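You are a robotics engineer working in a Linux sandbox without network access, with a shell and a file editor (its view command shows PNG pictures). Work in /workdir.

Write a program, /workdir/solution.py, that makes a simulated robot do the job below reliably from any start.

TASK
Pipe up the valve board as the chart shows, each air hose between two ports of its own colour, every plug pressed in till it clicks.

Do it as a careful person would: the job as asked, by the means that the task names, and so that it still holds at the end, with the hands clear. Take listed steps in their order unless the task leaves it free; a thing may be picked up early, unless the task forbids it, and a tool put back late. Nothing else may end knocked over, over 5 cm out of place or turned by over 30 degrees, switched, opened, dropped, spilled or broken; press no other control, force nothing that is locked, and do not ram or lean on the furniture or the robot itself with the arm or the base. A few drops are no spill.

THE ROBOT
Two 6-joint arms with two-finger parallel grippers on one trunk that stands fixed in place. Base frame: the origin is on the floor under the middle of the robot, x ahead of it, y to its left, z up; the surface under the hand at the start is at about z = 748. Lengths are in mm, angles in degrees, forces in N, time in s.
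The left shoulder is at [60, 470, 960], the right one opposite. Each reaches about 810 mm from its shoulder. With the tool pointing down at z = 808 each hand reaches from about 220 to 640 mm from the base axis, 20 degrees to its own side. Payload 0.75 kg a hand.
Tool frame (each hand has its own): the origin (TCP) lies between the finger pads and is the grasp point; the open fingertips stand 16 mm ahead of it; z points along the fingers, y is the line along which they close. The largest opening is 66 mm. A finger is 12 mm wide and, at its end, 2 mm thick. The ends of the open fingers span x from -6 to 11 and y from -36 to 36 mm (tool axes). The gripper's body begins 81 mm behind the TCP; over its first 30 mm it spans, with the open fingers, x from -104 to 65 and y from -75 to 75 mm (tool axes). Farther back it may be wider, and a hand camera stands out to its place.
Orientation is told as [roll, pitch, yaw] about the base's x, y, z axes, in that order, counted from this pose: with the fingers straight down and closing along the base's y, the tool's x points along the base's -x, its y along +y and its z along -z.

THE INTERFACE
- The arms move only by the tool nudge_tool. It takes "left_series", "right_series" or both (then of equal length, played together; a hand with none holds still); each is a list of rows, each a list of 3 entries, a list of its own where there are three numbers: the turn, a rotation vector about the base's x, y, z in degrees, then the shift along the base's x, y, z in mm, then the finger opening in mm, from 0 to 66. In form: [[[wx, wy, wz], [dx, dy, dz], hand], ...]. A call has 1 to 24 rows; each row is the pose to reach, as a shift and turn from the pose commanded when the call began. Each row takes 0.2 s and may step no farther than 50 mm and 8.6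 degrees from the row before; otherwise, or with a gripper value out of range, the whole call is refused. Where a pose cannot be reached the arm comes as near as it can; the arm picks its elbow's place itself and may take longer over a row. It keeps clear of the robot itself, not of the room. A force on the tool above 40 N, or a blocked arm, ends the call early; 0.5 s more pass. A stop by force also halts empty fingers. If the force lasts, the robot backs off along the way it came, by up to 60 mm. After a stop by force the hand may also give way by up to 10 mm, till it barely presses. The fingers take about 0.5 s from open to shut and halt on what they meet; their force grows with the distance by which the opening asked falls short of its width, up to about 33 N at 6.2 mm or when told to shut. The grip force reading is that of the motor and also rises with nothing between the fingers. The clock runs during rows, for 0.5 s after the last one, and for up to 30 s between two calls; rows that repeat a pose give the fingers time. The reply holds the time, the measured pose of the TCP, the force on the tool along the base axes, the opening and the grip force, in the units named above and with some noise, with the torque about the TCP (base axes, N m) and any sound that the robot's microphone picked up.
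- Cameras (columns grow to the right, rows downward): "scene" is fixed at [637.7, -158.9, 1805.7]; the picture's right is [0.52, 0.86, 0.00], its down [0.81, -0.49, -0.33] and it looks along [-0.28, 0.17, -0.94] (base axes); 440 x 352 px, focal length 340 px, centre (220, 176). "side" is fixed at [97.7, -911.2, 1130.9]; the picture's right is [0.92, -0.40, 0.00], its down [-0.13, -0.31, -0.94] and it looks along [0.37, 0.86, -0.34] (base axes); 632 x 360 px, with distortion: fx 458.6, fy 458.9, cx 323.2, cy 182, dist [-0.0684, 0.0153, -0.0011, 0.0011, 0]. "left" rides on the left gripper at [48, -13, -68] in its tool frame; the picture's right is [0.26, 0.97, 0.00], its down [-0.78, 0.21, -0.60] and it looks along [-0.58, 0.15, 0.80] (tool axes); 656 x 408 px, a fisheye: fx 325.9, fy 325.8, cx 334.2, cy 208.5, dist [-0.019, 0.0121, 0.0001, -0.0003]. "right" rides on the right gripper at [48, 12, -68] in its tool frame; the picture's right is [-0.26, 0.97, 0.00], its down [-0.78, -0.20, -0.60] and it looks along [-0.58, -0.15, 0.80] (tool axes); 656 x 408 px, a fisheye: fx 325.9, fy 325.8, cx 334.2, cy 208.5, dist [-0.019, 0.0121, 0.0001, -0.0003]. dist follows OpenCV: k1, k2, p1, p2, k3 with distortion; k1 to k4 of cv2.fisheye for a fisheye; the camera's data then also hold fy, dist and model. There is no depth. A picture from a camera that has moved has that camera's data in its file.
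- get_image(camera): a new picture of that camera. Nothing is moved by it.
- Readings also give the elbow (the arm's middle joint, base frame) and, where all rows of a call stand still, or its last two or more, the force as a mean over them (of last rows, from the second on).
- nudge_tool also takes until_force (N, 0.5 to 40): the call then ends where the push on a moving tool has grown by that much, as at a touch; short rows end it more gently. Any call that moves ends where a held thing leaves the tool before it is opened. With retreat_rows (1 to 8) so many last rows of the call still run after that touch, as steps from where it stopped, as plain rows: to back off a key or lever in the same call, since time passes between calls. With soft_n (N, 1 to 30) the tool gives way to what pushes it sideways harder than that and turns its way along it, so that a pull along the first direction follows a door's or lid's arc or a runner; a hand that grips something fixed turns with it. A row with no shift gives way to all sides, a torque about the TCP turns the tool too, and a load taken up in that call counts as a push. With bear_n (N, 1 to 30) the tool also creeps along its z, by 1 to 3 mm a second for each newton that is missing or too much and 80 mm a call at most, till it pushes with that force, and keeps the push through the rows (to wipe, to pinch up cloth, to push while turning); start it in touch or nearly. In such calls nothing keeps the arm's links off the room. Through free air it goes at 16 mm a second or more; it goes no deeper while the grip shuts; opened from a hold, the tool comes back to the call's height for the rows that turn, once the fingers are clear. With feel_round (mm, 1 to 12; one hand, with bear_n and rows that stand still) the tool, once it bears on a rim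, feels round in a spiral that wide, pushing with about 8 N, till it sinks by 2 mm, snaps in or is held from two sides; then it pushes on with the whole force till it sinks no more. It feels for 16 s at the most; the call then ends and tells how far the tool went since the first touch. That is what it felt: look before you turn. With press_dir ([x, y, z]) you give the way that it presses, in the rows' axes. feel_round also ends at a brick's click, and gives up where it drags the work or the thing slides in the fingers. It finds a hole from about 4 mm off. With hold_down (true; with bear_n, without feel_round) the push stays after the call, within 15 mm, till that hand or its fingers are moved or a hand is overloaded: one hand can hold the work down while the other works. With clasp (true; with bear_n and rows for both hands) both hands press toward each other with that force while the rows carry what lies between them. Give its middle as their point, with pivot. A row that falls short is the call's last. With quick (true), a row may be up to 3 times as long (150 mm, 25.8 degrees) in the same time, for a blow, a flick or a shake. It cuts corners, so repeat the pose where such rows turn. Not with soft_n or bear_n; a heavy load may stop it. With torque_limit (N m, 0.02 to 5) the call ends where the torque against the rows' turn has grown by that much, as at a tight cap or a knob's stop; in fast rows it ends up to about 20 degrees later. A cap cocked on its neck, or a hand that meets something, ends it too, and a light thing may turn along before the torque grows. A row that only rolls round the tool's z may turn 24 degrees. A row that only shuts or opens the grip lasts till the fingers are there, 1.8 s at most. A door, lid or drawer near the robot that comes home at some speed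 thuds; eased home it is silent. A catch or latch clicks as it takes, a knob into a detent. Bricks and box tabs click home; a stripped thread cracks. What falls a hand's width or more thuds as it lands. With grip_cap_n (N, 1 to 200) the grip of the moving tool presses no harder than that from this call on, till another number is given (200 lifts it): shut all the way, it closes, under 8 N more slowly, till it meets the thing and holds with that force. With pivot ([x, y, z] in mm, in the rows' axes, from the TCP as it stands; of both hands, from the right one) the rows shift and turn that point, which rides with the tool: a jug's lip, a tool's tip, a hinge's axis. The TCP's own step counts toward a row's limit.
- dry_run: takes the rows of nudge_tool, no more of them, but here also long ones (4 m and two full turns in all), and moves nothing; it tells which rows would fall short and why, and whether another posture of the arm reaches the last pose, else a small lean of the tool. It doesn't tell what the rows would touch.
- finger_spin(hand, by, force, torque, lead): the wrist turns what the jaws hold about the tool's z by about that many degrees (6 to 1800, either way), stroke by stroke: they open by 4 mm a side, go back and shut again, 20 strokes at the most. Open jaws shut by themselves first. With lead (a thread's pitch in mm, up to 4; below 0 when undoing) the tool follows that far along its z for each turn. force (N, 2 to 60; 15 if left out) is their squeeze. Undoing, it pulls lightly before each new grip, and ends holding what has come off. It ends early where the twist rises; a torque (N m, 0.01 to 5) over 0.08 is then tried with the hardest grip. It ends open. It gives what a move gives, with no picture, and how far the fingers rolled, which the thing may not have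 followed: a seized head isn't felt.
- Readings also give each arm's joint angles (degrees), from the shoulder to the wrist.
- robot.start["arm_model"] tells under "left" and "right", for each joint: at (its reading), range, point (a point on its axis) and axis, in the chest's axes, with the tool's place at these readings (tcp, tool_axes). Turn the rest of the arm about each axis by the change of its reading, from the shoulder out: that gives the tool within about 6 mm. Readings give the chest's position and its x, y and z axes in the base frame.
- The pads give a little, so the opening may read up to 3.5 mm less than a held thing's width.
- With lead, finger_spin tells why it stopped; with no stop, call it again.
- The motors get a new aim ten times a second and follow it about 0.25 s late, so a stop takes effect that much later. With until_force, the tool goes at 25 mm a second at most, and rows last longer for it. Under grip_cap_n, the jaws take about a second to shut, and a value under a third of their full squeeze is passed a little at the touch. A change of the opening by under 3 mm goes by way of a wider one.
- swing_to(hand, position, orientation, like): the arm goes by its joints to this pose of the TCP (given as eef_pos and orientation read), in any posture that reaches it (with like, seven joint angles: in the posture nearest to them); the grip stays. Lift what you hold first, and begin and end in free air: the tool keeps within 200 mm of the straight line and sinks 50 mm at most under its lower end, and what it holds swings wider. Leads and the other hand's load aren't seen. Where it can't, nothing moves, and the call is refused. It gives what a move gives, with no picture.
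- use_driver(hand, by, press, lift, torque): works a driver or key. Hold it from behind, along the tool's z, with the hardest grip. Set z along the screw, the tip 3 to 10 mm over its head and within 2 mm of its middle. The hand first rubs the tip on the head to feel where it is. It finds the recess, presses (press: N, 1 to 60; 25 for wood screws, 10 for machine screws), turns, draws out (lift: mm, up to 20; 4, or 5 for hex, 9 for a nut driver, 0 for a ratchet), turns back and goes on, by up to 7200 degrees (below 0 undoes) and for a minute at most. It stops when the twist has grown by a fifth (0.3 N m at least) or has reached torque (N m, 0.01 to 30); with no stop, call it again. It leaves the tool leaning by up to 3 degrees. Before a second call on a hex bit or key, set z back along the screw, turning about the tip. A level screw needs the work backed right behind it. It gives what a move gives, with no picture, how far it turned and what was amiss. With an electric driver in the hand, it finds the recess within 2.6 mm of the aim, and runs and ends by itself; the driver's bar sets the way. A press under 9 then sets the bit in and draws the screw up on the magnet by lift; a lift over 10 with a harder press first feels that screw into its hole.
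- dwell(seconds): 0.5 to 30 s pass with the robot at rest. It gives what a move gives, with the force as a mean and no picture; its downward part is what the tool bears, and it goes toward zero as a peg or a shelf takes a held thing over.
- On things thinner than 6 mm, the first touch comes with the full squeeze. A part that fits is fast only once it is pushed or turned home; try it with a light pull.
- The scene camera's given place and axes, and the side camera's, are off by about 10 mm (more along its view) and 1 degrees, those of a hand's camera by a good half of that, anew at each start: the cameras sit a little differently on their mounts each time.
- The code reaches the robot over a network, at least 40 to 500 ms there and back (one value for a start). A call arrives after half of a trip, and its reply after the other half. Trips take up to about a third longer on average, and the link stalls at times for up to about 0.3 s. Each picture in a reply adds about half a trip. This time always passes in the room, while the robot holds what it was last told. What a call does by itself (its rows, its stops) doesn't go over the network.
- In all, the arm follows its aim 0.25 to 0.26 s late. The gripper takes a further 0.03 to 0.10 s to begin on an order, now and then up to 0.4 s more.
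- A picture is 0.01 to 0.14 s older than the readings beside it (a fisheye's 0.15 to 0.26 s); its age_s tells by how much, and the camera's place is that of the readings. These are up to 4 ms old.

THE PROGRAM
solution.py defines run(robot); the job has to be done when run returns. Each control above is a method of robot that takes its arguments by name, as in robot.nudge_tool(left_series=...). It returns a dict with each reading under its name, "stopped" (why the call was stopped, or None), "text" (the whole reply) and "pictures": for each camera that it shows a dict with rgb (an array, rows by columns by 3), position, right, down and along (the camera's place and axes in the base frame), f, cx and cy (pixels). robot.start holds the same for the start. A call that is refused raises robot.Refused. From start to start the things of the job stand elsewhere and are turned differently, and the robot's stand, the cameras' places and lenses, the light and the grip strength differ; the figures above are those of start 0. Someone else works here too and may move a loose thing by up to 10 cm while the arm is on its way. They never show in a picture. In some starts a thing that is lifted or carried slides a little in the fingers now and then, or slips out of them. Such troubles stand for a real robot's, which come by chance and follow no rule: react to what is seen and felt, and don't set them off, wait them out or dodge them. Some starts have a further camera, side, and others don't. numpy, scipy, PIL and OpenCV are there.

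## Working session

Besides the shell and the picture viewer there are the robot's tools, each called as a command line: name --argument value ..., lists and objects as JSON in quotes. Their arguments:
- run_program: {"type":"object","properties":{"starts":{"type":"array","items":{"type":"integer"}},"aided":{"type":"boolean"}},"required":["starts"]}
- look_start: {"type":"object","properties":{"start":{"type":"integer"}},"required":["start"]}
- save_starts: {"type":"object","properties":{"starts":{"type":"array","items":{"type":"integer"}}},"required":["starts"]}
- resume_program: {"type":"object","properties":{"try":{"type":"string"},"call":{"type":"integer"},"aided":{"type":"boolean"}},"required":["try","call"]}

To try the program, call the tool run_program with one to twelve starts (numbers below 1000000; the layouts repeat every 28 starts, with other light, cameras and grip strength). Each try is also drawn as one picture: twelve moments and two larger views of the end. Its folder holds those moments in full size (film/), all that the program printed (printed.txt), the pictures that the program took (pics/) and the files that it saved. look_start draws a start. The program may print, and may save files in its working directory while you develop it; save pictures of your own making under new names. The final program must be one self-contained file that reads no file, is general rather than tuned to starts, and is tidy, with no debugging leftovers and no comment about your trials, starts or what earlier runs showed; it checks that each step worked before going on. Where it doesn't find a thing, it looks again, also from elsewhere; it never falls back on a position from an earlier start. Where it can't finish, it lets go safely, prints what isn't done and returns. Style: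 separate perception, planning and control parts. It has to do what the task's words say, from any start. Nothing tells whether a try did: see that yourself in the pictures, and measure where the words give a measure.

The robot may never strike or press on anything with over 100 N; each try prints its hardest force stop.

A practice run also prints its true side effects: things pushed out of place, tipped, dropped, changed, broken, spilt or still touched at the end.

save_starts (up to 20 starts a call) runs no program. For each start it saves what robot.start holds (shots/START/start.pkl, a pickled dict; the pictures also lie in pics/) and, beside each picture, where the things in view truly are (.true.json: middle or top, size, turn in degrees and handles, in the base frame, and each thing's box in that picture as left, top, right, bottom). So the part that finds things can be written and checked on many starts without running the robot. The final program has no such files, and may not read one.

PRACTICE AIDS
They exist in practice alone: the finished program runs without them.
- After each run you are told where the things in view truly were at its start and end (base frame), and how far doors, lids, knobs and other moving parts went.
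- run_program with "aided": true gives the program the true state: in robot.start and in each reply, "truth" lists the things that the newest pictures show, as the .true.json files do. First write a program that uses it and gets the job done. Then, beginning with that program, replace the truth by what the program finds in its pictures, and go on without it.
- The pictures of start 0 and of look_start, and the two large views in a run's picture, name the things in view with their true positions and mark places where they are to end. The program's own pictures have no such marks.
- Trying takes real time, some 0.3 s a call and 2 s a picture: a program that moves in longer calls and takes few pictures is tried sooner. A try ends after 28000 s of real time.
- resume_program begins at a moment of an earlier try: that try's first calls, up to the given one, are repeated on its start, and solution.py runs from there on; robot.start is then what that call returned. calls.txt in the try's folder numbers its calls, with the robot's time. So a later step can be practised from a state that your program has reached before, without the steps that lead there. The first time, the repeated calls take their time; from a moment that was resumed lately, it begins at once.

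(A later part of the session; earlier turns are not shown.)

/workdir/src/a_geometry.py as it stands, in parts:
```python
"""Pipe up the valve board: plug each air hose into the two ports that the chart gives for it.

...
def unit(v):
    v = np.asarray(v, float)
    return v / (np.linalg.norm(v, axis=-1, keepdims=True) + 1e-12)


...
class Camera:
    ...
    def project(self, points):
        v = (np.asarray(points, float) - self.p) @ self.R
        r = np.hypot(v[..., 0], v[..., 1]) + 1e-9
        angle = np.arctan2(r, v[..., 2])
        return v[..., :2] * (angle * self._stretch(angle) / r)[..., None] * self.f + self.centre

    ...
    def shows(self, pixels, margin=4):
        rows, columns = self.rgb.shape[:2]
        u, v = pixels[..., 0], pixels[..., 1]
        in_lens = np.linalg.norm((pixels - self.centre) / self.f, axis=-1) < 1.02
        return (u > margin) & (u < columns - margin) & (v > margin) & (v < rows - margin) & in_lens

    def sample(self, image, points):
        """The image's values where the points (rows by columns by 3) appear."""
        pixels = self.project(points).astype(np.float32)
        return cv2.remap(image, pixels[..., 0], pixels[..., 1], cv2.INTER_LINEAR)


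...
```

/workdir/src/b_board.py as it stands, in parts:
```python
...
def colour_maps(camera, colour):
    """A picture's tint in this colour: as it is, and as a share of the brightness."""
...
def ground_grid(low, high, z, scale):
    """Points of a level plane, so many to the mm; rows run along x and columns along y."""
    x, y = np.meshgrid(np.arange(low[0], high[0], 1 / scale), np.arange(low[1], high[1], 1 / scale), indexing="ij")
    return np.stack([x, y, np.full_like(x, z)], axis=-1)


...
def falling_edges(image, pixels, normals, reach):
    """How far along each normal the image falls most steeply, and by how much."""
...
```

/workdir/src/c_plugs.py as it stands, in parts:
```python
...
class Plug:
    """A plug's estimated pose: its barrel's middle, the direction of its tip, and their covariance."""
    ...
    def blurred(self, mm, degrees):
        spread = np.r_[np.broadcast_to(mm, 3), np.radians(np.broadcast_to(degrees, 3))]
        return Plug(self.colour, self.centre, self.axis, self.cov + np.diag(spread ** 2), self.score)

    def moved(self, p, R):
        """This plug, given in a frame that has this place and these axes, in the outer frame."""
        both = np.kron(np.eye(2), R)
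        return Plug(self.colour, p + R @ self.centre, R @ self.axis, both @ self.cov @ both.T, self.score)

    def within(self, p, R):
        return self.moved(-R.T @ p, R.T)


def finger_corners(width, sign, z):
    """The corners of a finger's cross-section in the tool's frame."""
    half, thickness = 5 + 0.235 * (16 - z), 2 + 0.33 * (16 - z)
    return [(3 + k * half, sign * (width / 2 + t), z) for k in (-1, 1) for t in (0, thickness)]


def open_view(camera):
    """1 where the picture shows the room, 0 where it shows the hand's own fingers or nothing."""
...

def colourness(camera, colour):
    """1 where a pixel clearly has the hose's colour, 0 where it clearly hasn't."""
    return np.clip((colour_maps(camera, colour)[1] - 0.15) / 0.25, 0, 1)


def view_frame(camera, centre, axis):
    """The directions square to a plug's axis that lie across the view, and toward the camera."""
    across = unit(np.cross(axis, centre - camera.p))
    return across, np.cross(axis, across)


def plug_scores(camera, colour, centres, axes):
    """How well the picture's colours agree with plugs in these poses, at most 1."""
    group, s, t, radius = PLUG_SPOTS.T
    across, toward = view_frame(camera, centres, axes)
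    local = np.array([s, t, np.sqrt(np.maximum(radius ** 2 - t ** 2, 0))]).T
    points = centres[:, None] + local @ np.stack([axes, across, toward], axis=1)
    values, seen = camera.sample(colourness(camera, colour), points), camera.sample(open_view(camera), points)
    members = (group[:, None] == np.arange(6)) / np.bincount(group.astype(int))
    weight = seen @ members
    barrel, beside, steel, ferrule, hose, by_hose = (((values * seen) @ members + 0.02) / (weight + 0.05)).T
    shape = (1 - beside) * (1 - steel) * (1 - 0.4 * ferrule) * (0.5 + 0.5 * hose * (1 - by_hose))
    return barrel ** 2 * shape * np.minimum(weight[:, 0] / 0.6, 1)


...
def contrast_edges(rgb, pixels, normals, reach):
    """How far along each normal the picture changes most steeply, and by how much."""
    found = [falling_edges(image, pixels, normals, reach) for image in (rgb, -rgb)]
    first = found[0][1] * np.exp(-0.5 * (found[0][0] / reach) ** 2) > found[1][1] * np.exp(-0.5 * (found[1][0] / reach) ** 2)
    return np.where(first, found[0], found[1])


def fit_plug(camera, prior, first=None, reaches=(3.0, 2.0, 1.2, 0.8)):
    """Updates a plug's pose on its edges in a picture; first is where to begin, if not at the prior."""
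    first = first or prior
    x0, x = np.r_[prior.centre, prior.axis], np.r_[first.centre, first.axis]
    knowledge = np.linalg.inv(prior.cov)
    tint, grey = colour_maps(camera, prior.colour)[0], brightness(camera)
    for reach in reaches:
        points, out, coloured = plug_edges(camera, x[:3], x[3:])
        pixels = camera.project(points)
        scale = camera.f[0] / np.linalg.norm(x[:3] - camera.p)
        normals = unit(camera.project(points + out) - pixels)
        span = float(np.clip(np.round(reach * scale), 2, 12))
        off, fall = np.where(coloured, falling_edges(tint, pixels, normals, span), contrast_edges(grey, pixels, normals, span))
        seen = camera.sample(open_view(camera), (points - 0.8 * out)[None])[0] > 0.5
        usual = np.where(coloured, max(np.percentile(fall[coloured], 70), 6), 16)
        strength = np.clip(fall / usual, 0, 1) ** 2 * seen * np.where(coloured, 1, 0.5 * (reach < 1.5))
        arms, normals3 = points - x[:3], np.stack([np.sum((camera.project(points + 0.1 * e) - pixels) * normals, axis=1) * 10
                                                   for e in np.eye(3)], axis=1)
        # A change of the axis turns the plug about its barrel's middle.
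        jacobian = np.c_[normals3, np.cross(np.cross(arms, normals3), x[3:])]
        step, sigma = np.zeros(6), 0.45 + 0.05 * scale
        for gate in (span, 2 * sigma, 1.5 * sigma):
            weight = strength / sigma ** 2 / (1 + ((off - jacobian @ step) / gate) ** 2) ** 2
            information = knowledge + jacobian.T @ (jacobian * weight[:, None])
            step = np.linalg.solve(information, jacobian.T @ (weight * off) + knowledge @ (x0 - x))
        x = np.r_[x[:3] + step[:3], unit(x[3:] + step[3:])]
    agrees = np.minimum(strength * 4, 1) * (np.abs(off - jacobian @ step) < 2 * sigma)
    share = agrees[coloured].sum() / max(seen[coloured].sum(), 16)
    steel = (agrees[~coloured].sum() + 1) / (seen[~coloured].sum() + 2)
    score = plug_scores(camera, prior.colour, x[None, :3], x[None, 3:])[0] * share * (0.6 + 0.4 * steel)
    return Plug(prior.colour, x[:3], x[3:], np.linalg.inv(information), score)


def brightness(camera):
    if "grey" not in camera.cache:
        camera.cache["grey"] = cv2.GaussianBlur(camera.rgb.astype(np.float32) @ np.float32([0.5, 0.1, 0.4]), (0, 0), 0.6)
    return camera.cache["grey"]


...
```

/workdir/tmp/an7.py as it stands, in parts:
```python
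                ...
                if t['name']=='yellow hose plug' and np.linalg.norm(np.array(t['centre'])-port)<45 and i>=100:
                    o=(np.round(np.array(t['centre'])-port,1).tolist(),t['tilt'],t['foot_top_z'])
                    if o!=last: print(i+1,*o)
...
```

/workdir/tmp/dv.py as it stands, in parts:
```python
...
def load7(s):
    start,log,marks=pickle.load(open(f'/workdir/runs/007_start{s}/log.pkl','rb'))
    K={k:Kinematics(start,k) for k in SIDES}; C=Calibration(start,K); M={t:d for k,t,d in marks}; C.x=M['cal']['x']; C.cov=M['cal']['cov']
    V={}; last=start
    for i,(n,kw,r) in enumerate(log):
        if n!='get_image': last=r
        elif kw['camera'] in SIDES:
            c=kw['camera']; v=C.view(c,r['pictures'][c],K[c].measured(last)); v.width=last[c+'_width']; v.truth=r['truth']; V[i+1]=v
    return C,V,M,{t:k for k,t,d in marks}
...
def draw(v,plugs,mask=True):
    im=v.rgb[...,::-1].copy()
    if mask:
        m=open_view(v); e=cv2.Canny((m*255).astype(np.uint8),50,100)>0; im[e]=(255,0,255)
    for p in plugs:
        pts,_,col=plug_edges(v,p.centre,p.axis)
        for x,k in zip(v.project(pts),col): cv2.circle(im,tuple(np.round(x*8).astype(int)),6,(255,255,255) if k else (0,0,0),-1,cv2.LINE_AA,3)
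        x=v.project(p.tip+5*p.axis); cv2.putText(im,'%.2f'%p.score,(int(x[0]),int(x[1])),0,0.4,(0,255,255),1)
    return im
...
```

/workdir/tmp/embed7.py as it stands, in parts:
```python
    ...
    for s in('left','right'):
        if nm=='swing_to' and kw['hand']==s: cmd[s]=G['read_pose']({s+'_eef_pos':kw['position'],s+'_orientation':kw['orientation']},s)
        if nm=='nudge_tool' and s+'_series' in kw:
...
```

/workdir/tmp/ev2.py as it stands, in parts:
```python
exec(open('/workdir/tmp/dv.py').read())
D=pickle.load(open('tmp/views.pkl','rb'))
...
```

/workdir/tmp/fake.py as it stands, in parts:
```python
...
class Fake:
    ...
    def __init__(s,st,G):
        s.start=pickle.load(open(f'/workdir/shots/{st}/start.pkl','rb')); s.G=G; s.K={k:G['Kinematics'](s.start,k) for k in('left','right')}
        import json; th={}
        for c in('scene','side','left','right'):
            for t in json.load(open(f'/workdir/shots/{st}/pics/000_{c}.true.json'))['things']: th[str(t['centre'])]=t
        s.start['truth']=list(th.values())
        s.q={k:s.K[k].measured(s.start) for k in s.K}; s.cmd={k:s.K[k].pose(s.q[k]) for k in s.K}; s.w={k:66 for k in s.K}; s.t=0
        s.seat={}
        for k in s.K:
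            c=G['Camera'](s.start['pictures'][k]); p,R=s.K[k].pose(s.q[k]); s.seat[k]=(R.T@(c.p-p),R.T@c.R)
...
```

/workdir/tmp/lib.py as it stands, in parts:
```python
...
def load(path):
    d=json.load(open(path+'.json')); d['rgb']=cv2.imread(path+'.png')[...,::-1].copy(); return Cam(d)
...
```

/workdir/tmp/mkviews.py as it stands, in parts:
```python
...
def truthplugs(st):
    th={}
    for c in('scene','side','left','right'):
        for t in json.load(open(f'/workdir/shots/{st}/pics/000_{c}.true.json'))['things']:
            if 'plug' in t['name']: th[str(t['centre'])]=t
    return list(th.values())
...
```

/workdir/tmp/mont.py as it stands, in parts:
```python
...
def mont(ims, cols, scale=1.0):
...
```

View /workdir/tmp/a.png

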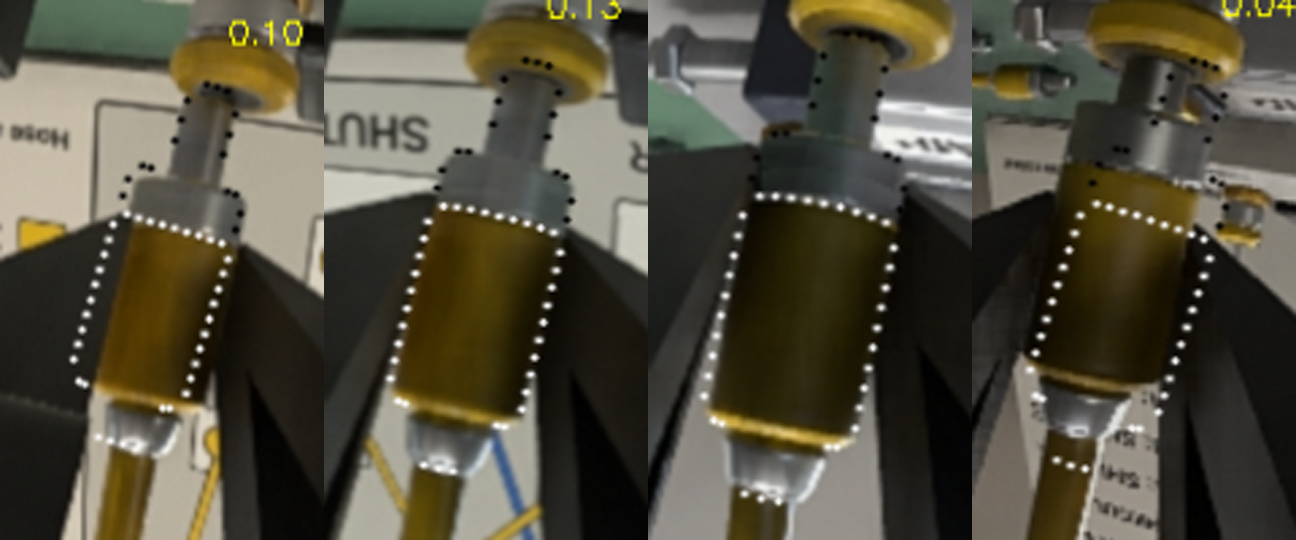

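```bash
cd /workdir && python3 - <<'EOF'
s=open('src/c_plugs.py').read()
a=s.index("def finger_corners"); b=s.index("def colourness")
s=s[:a]+'''def finger_section(z):
    """A finger's two sides along the tool's x, and its thickness, at this place along the tool's z."""
    back = 16 - z
    return -2 - 0.1 * back, 8 + 0.235 * back, 2 + 0.33 * back


def unhidden(camera, points):
    """Which points the picture shows, past the hand's own fingers."""
    p, R = camera.tool
    eye, local = (camera.p - p) @ R, (points - p) @ R
    z = np.minimum(local[..., 2], 16)[..., None] - np.array([0, 2, 5, 9, 14, 20, 28, 38, 50])
    share = (z - eye[2]) / np.maximum(local[..., 2:] - eye[2], 1e-3)
    x, y = (eye[k] + share * (local[..., k:k + 1] - eye[k]) for k in (0, 1))
    low, high, thickness = finger_section(z)
    outward = np.abs(y) - camera.width / 2 - 1
    hidden = (z > -60) & (x > low) & (x < high) & (outward > 0) & (outward < thickness + 1)
    return ~hidden.any(axis=-1) & camera.shows(camera.project(points), 2)


'''+s[b:]
s=s.replace("values, seen = camera.sample(colourness(camera, colour), points), camera.sample(open_view(camera), points)","values, seen = camera.sample(colourness(camera, colour), points), unhidden(camera, points)")
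s=s.replace("seen = camera.sample(open_view(camera), (points - 0.8 * out)[None])[0] > 0.5","seen = unhidden(camera, points)")
s=s.replace("""    tint, grey = colour_maps(camera, prior.colour)[0], brightness(camera)
    for reach in reaches:
""","""    (tint, share), grey = colour_maps(camera, prior.colour), brightness(camera)
    for reach in reaches:
""")
s=s.replace("off, fall = np.where(coloured, falling_edges(tint, pixels, normals, span), contrast_edges(grey, pixels, normals, span))",
"""off, fall = np.where(coloured, falling_edges(tint if reach < 1 else 200 * share, pixels, normals, span),
                             contrast_edges(grey, pixels, normals, span))""")
s=s.replace("usual = np.where(coloured, max(np.percentile(fall[coloured], 70), 6), 16)","usual = np.where(coloured, max(np.percentile(fall[coloured], 50), 4), 16)")
s=s.replace("""    share = agrees[coloured]""","""    rim = agrees[coloured]""").replace("* share * (0.6","* rim * (0.6")
s=s.replace('''    return np.clip((colour_maps(camera, colour)[1] - 0.15) / 0.25, 0, 1)''','''    if (colour, "sure") not in camera.cache:
        camera.cache[colour, "sure"] = np.clip((colour_maps(camera, colour)[1] - 0.13) / 0.22, 0, 1)
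    return camera.cache[colour, "sure"]''')
s=s.replace('''def brightness(camera):''','''def track_plug(camera, prior):
    """Updates a plug's pose on a picture in which it may lie some millimetres from where it is expected."""
    across, _ = view_frame(camera, prior.centre, prior.axis)
    ray = unit(prior.centre - camera.p)
    steps = np.array(list(itertools.product(np.arange(-8, 8.1, 2), np.arange(-8, 8.1, 2), (-10, 0, 10))))
    centres = prior.centre + steps[:, :2] @ [across, np.cross(ray, across)]
    axes = unit(prior.axis + np.outer(np.radians(steps[:, 2]), across))
    best = np.argmax(plug_scores(camera, prior.colour, centres, axes) - 0.003 * np.abs(steps).sum(axis=1))
    return fit_plug(camera, prior, Plug(prior.colour, centres[best], axes[best]))


def brightness(camera):''')
s=s.replace("reaches=(3.0, 2.0, 1.2, 0.8)","reaches=(3.0, 2.0, 1.2, 0.8, 0.7)")
open('src/c_plugs.py','w').write(s)
s=open('tmp/dv.py').read()
s=s.replace("m=open_view(v);","m=unhidden(v,v.p+400*v.ray(np.stack(np.meshgrid(np.arange(656),np.arange(408)),-1)));")
open('tmp/dv.py','w').write(s)
EOF
cat > tmp/ev3.py <<'EOF'
exec(open('/workdir/tmp/dv.py').read())
ims=[]
for s in(0,2,5,13):
    C,V,M,N=load7(s); g,d=M['grip']['g'],M['grip']['d']; ns=[n for n in V if n>N['grip']]
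    for n in ns[:4]:
        v=V[n]; o=[]
        for tilt in(1.0,10):
            prior=Plug('yellow',g-4*d,d).blurred((4,1,4),(tilt,2,tilt)).moved(*v.tool)
            p=track_plug(v,prior); h=p.within(*v.tool)
            o+=[h.tip,'th %.1f'%np.degrees(np.arctan2(h.axis[0],h.axis[2])),'lat %.1f'%np.degrees(h.axis[1]),'%.2f |'%p.score]
        print(s,n,*o)
        if n==ns[2]: ims.append(cv2.getRectSubPix(draw(v,[p],False),(120,200),tuple(v.project(p.centre+5*p.axis))))
    if s==13: ims.append(cv2.resize(draw(V[N['pre']-1],[])[100:,150:500],(227,200),interpolation=cv2.INTER_AREA))
cv2.imwrite('/workdir/tmp/a.png',np.hstack([cv2.resize(i,None,fx=2,fy=2,interpolation=cv2.INTER_CUBIC) for i in ims]))
EOF
python3 tmp/ev3.py
```

```text
0 47 [22.14  0.65 24.91] th 54.7 lat 1.6 0.27 | [24.22  0.04 22.34] th 60.4 lat 0.6 0.27 |
0 51 [22.66  0.1  23.92] th 55.0 lat 0.9 0.21 | [22.87  0.11 23.82] th 56.5 lat 0.8 0.21 |
0 60 [22.05 -0.38 24.69] th 54.8 lat -0.5 0.16 | [24.63 -0.69 21.58] th 61.4 lat -0.0 0.17 |
0 67 [21.01  0.34 26.59] th 54.5 lat 4.2 0.23 | [24.36 -0.18 22.37] th 62.4 lat 3.5 0.16 |
2 47 [22.1   0.29 24.41] th 55.8 lat 1.3 0.42 | [22.47  0.72 24.07] th 57.3 lat 2.1 0.48 |
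2 52 [22.47  0.21 23.08] th 55.2 lat 1.5 0.35 | [23.3   0.05 22.1 ] th 57.9 lat 1.2 0.35 |
2 61 [22.36  0.21 23.2 ] th 55.1 lat 1.4 0.34 | [22.67  0.13 22.88] th 56.3 lat 1.2 0.35 |
2 68 [22.54  0.19 22.92] th 55.4 lat 1.5 0.45 | [22.92  0.13 22.52] th 57.2 lat 1.2 0.32 |
5 48 [19.02 -0.25 22.41] th 55.2 lat -1.0 0.17 | [19.23 -0.27 22.2 ] th 55.9 lat -1.0 0.20 |
5 53 [19.45 -0.37 21.4 ] th 55.9 lat -1.0 0.28 | [19.91 -0.46 20.94] th 57.8 lat -1.2 0.28 |
5 62 [19.6  -0.33 21.26] th 56.2 lat -0.7 0.22 | [21.36 -0.72 19.04] th 61.8 lat -1.4 0.24 |
5 69 [19.21 -0.14 21.63] th 55.8 lat -0.5 0.21 | [20.13 -0.21 20.69] th 59.3 lat -0.5 0.28 |
13 43 [25.54  0.63 28.59] th 54.5 lat 0.9 0.65 | [25.49  0.67 28.65] th 54.4 lat 1.0 0.64 |
13 48 [26.03 -0.06 27.83] th 54.9 lat -0.4 0.37 | [27.43 -0.21 26.03] th 58.1 lat -0.7 0.49 |
13 57 [25.47  0.27 28.13] th 55.5 lat 0.0 0.22 | [27.5   0.05 25.52] th 60.1 lat -0.3 0.22 |
13 64 [25.81 -0.14 27.93] th 55.3 lat -1.1 0.42 | [21.26 -0.47 32.83] th 45.6 lat -3.4 0.18 |
```

View /workdir/tmp/a.png

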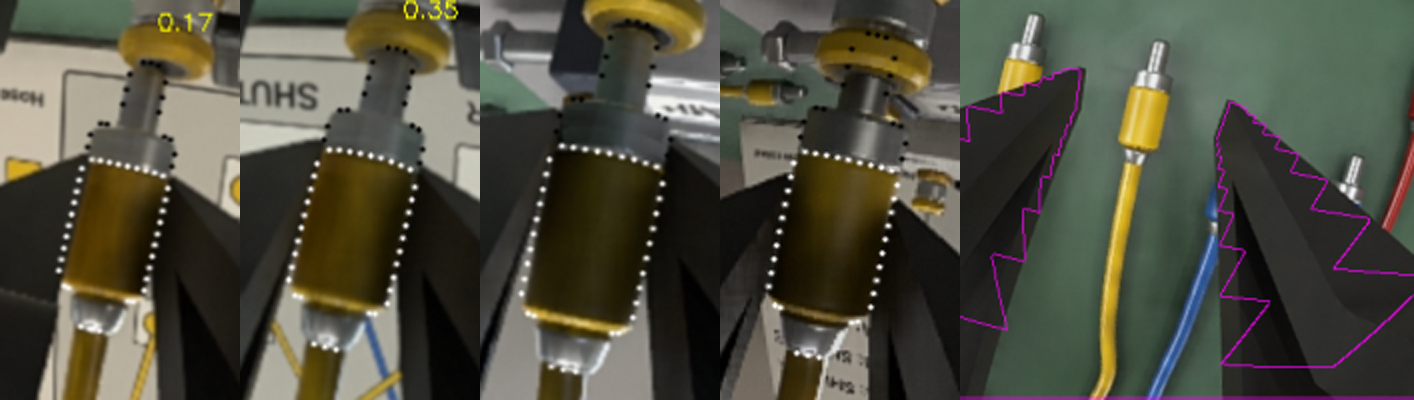

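```bash
cd /workdir && python3 - <<'EOF'
s=open('src/c_plugs.py').read()
a=s.index("def finger_section"); b=s.index("def colourness")
s=s[:a]+'''def unhidden(camera, points):
    """Which points the picture shows, past the hand's own wedge-shaped fingers."""
    p, R = camera.tool
    eye, rays = (camera.p - p) @ R, (points - camera.p) @ R
    shown = camera.shows(camera.project(points), 2)
    for sign in (1, -1):
        faces = np.array([(0, 0, 1), (0, 0, -1), (-1, 0, 0.1), (1, 0, 0.235), (0, -sign, 0), (0, sign, 0.33)])
        limits = np.array([16, 60, 3.6, 11.8, -camera.width / 2 - 1, camera.width / 2 + 8.3])
        slopes = rays @ faces.T + 1e-9
        crossings = (limits - faces @ eye) / slopes
        shown &= np.where(slopes < 0, crossings, 0).max(axis=-1) > np.where(slopes > 0, crossings, 1).min(axis=-1)
    return shown


'''+s[b:]
s=s.replace("(((values * seen) @ members + 0.02) / (weight + 0.05)).T","(((values * seen) @ members + 0.05 * unseen) / (weight + 0.05)).T")
s=s.replace("    weight = seen @ members\n","    weight, unseen = seen @ members, np.array([0, 0.15, 0.15, 0.15, 0.6, 0.15])\n")
open('src/c_plugs.py','w').write(s)
EOF
python3 tmp/ev3.py | awk '{print $1,$2,$10,$11}' | tr '\n' ';'; python3 - <<'EOF'
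exec(open('/workdir/tmp/dv.py').read())
ims=[]
for st in range(28):
    S=pickle.load(open(f'/workdir/shots/{st}/start.pkl','rb')); d=S['pictures']['scene']
    R=np.array([d['right'],d['down'],d['along']]).T; g=ground_grid((200,-520),(760,520),744,0.33)[::-1,::-1]
    q=(g-d['position'])@R; uv=(q[...,:2]/q[...,2:]*d['f']+[d['cx'],d['cy']]).astype(np.float32)
    im=cv2.remap(d['rgb'],uv[...,0],uv[...,1],cv2.INTER_CUBIC)[...,::-1].copy(); cv2.putText(im,str(st),(2,12),0,0.45,(255,255,255),1); ims.append(im)
    th={}
    for c in('scene','side','left','right'):
        for t in json.load(open(f'/workdir/shots/{st}/pics/000_{c}.true.json'))['things']:
            if 'air hose' in t['name']: th[str(t['centre'])]=t
    f=lambda L:' '.join('%s%d'%(t['name'][0],t['foot_top_z'][1]-740) for t in sorted(L,key=lambda t:t['centre'][0]))
    print(st,f([t for t in th.values() if t['centre'][1]>0]),'|',f([t for t in th.values() if t['centre'][1]<0]),end='  //  ' if st%2==0 else '\n')
cv2.imwrite('/workdir/tmp/a.png',mont(ims,4))
EOF
```

```text
0 47 0.45 |;0 51 0.36 |;0 60 0.25 |;0 67 0.26 |;2 47 0.45 |;2 52 1.5 0.39;2 61 0.40 |;2 68 1.6 0.34;5 48 0.18 |;5 53 0.28 |;5 62 0.24 |;5 69 0.22 |;13 43 0.66 |;13 48 0.38 |;13 57 0.21 |;13 64 0.36 |;Traceback (most recent call last):
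  File "<stdin>", line 13, in <module>
  File "<stdin>", line 12, in <lambda>
  File "<stdin>", line 12, in <genexpr>
KeyError: 'foot_top_z'
```

View /workdir/tmp/a.png

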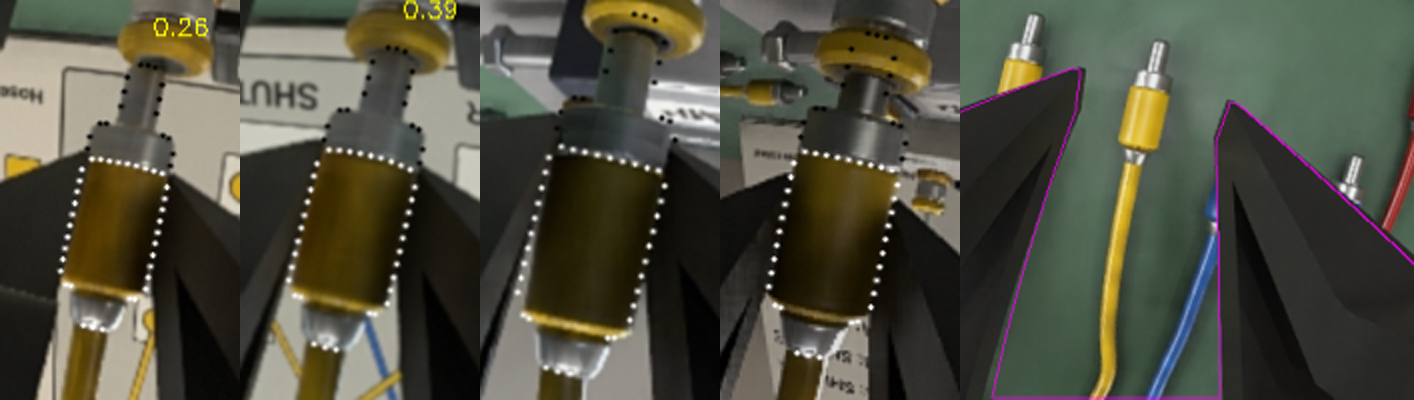

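```bash
cd /workdir && python3 - <<'EOF'
exec(open('/workdir/tmp/dv.py').read())
ims=[]
for st in range(28):
    S=pickle.load(open(f'/workdir/shots/{st}/start.pkl','rb')); d=S['pictures']['scene']
    R=np.array([d['right'],d['down'],d['along']]).T; g=ground_grid((200,-520),(760,520),744,0.33)[::-1,::-1]
    q=(g-d['position'])@R; uv=(q[...,:2]/q[...,2:]*d['f']+[d['cx'],d['cy']]).astype(np.float32)
    im=cv2.remap(d['rgb'],uv[...,0],uv[...,1],cv2.INTER_CUBIC)[...,::-1].copy(); cv2.putText(im,str(st),(2,12),0,0.45,(255,255,255),1); ims.append(im)
    th={}
    for c in('scene','side','left','right'):
        for t in json.load(open(f'/workdir/shots/{st}/pics/000_{c}.true.json'))['things']:
            if 'air hose' in t['name']: th[str(t['centre'])]=t
    f=lambda L:' '.join('%s%d'%(t['name'][0],t['centre'][2]-743) for t in sorted(L,key=lambda t:t['centre'][0]))
    print(st,f([t for t in th.values() if t['centre'][1]>0]),'|',f([t for t in th.values() if t['centre'][1]<0]),end='  //  ' if st%2==0 else '\n')
cv2.imwrite('/workdir/tmp/a.png',mont(ims,4))
EOF
```

```text
0 r3 b2 y1 b1 | y1 b2  //  1 r2 b4 y1 b1 | y1 b6
2 r1 b1 y1 b1 | y1 b1  //  3 b4 r5 y1 b1 | y1 b1
4 r1 b1 y1 b1 | y1 b1  //  5 r7 b3 y1 b1 | y1 b1
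6 r1 b2 y1 b1 | y0 b1  //  7 r3 b4 y1 b1 | y1 b5
8 r1 b1 y1 b1 | y1 b1  //  9 r1 b2 y3 b1 | y2 b2
10 r1 b2 y5 b1 | y1 b1  //  11 r1 b1 y1 b1 | y0 b1
12 r1 b1 y1 b1 | y1 b1  //  13 r1 b1 y1 b1 | y1 b1
14 r1 b1 y1 b1 | y1 b1  //  15 r1 b1 y1 b1 | y1 b6
16 r1 b1 y5 b1 | y1 b1  //  17 r3 b1 y1 b1 | y1 b1
18 r1 b1 y1 b1 | y1 b1  //  19 r1 b1 y1 b3 | y1 b6
20 r1 b2 y1 b1 | y1 b1  //  21 r1 b1 y1 b1 | y1 b1
22 r1 b1 y1 b1 | y1 b1  //  23 r1 b1 y1 b1 | y1 b1
24 r1 b1 y1 b1 | y1 b1  //  25 r8 b4 y1 b1 | y1 b2
26 r1 b1 y1 b1 | y1 b1  //  27 r1 b1 y1 b1 | y2 b4
```

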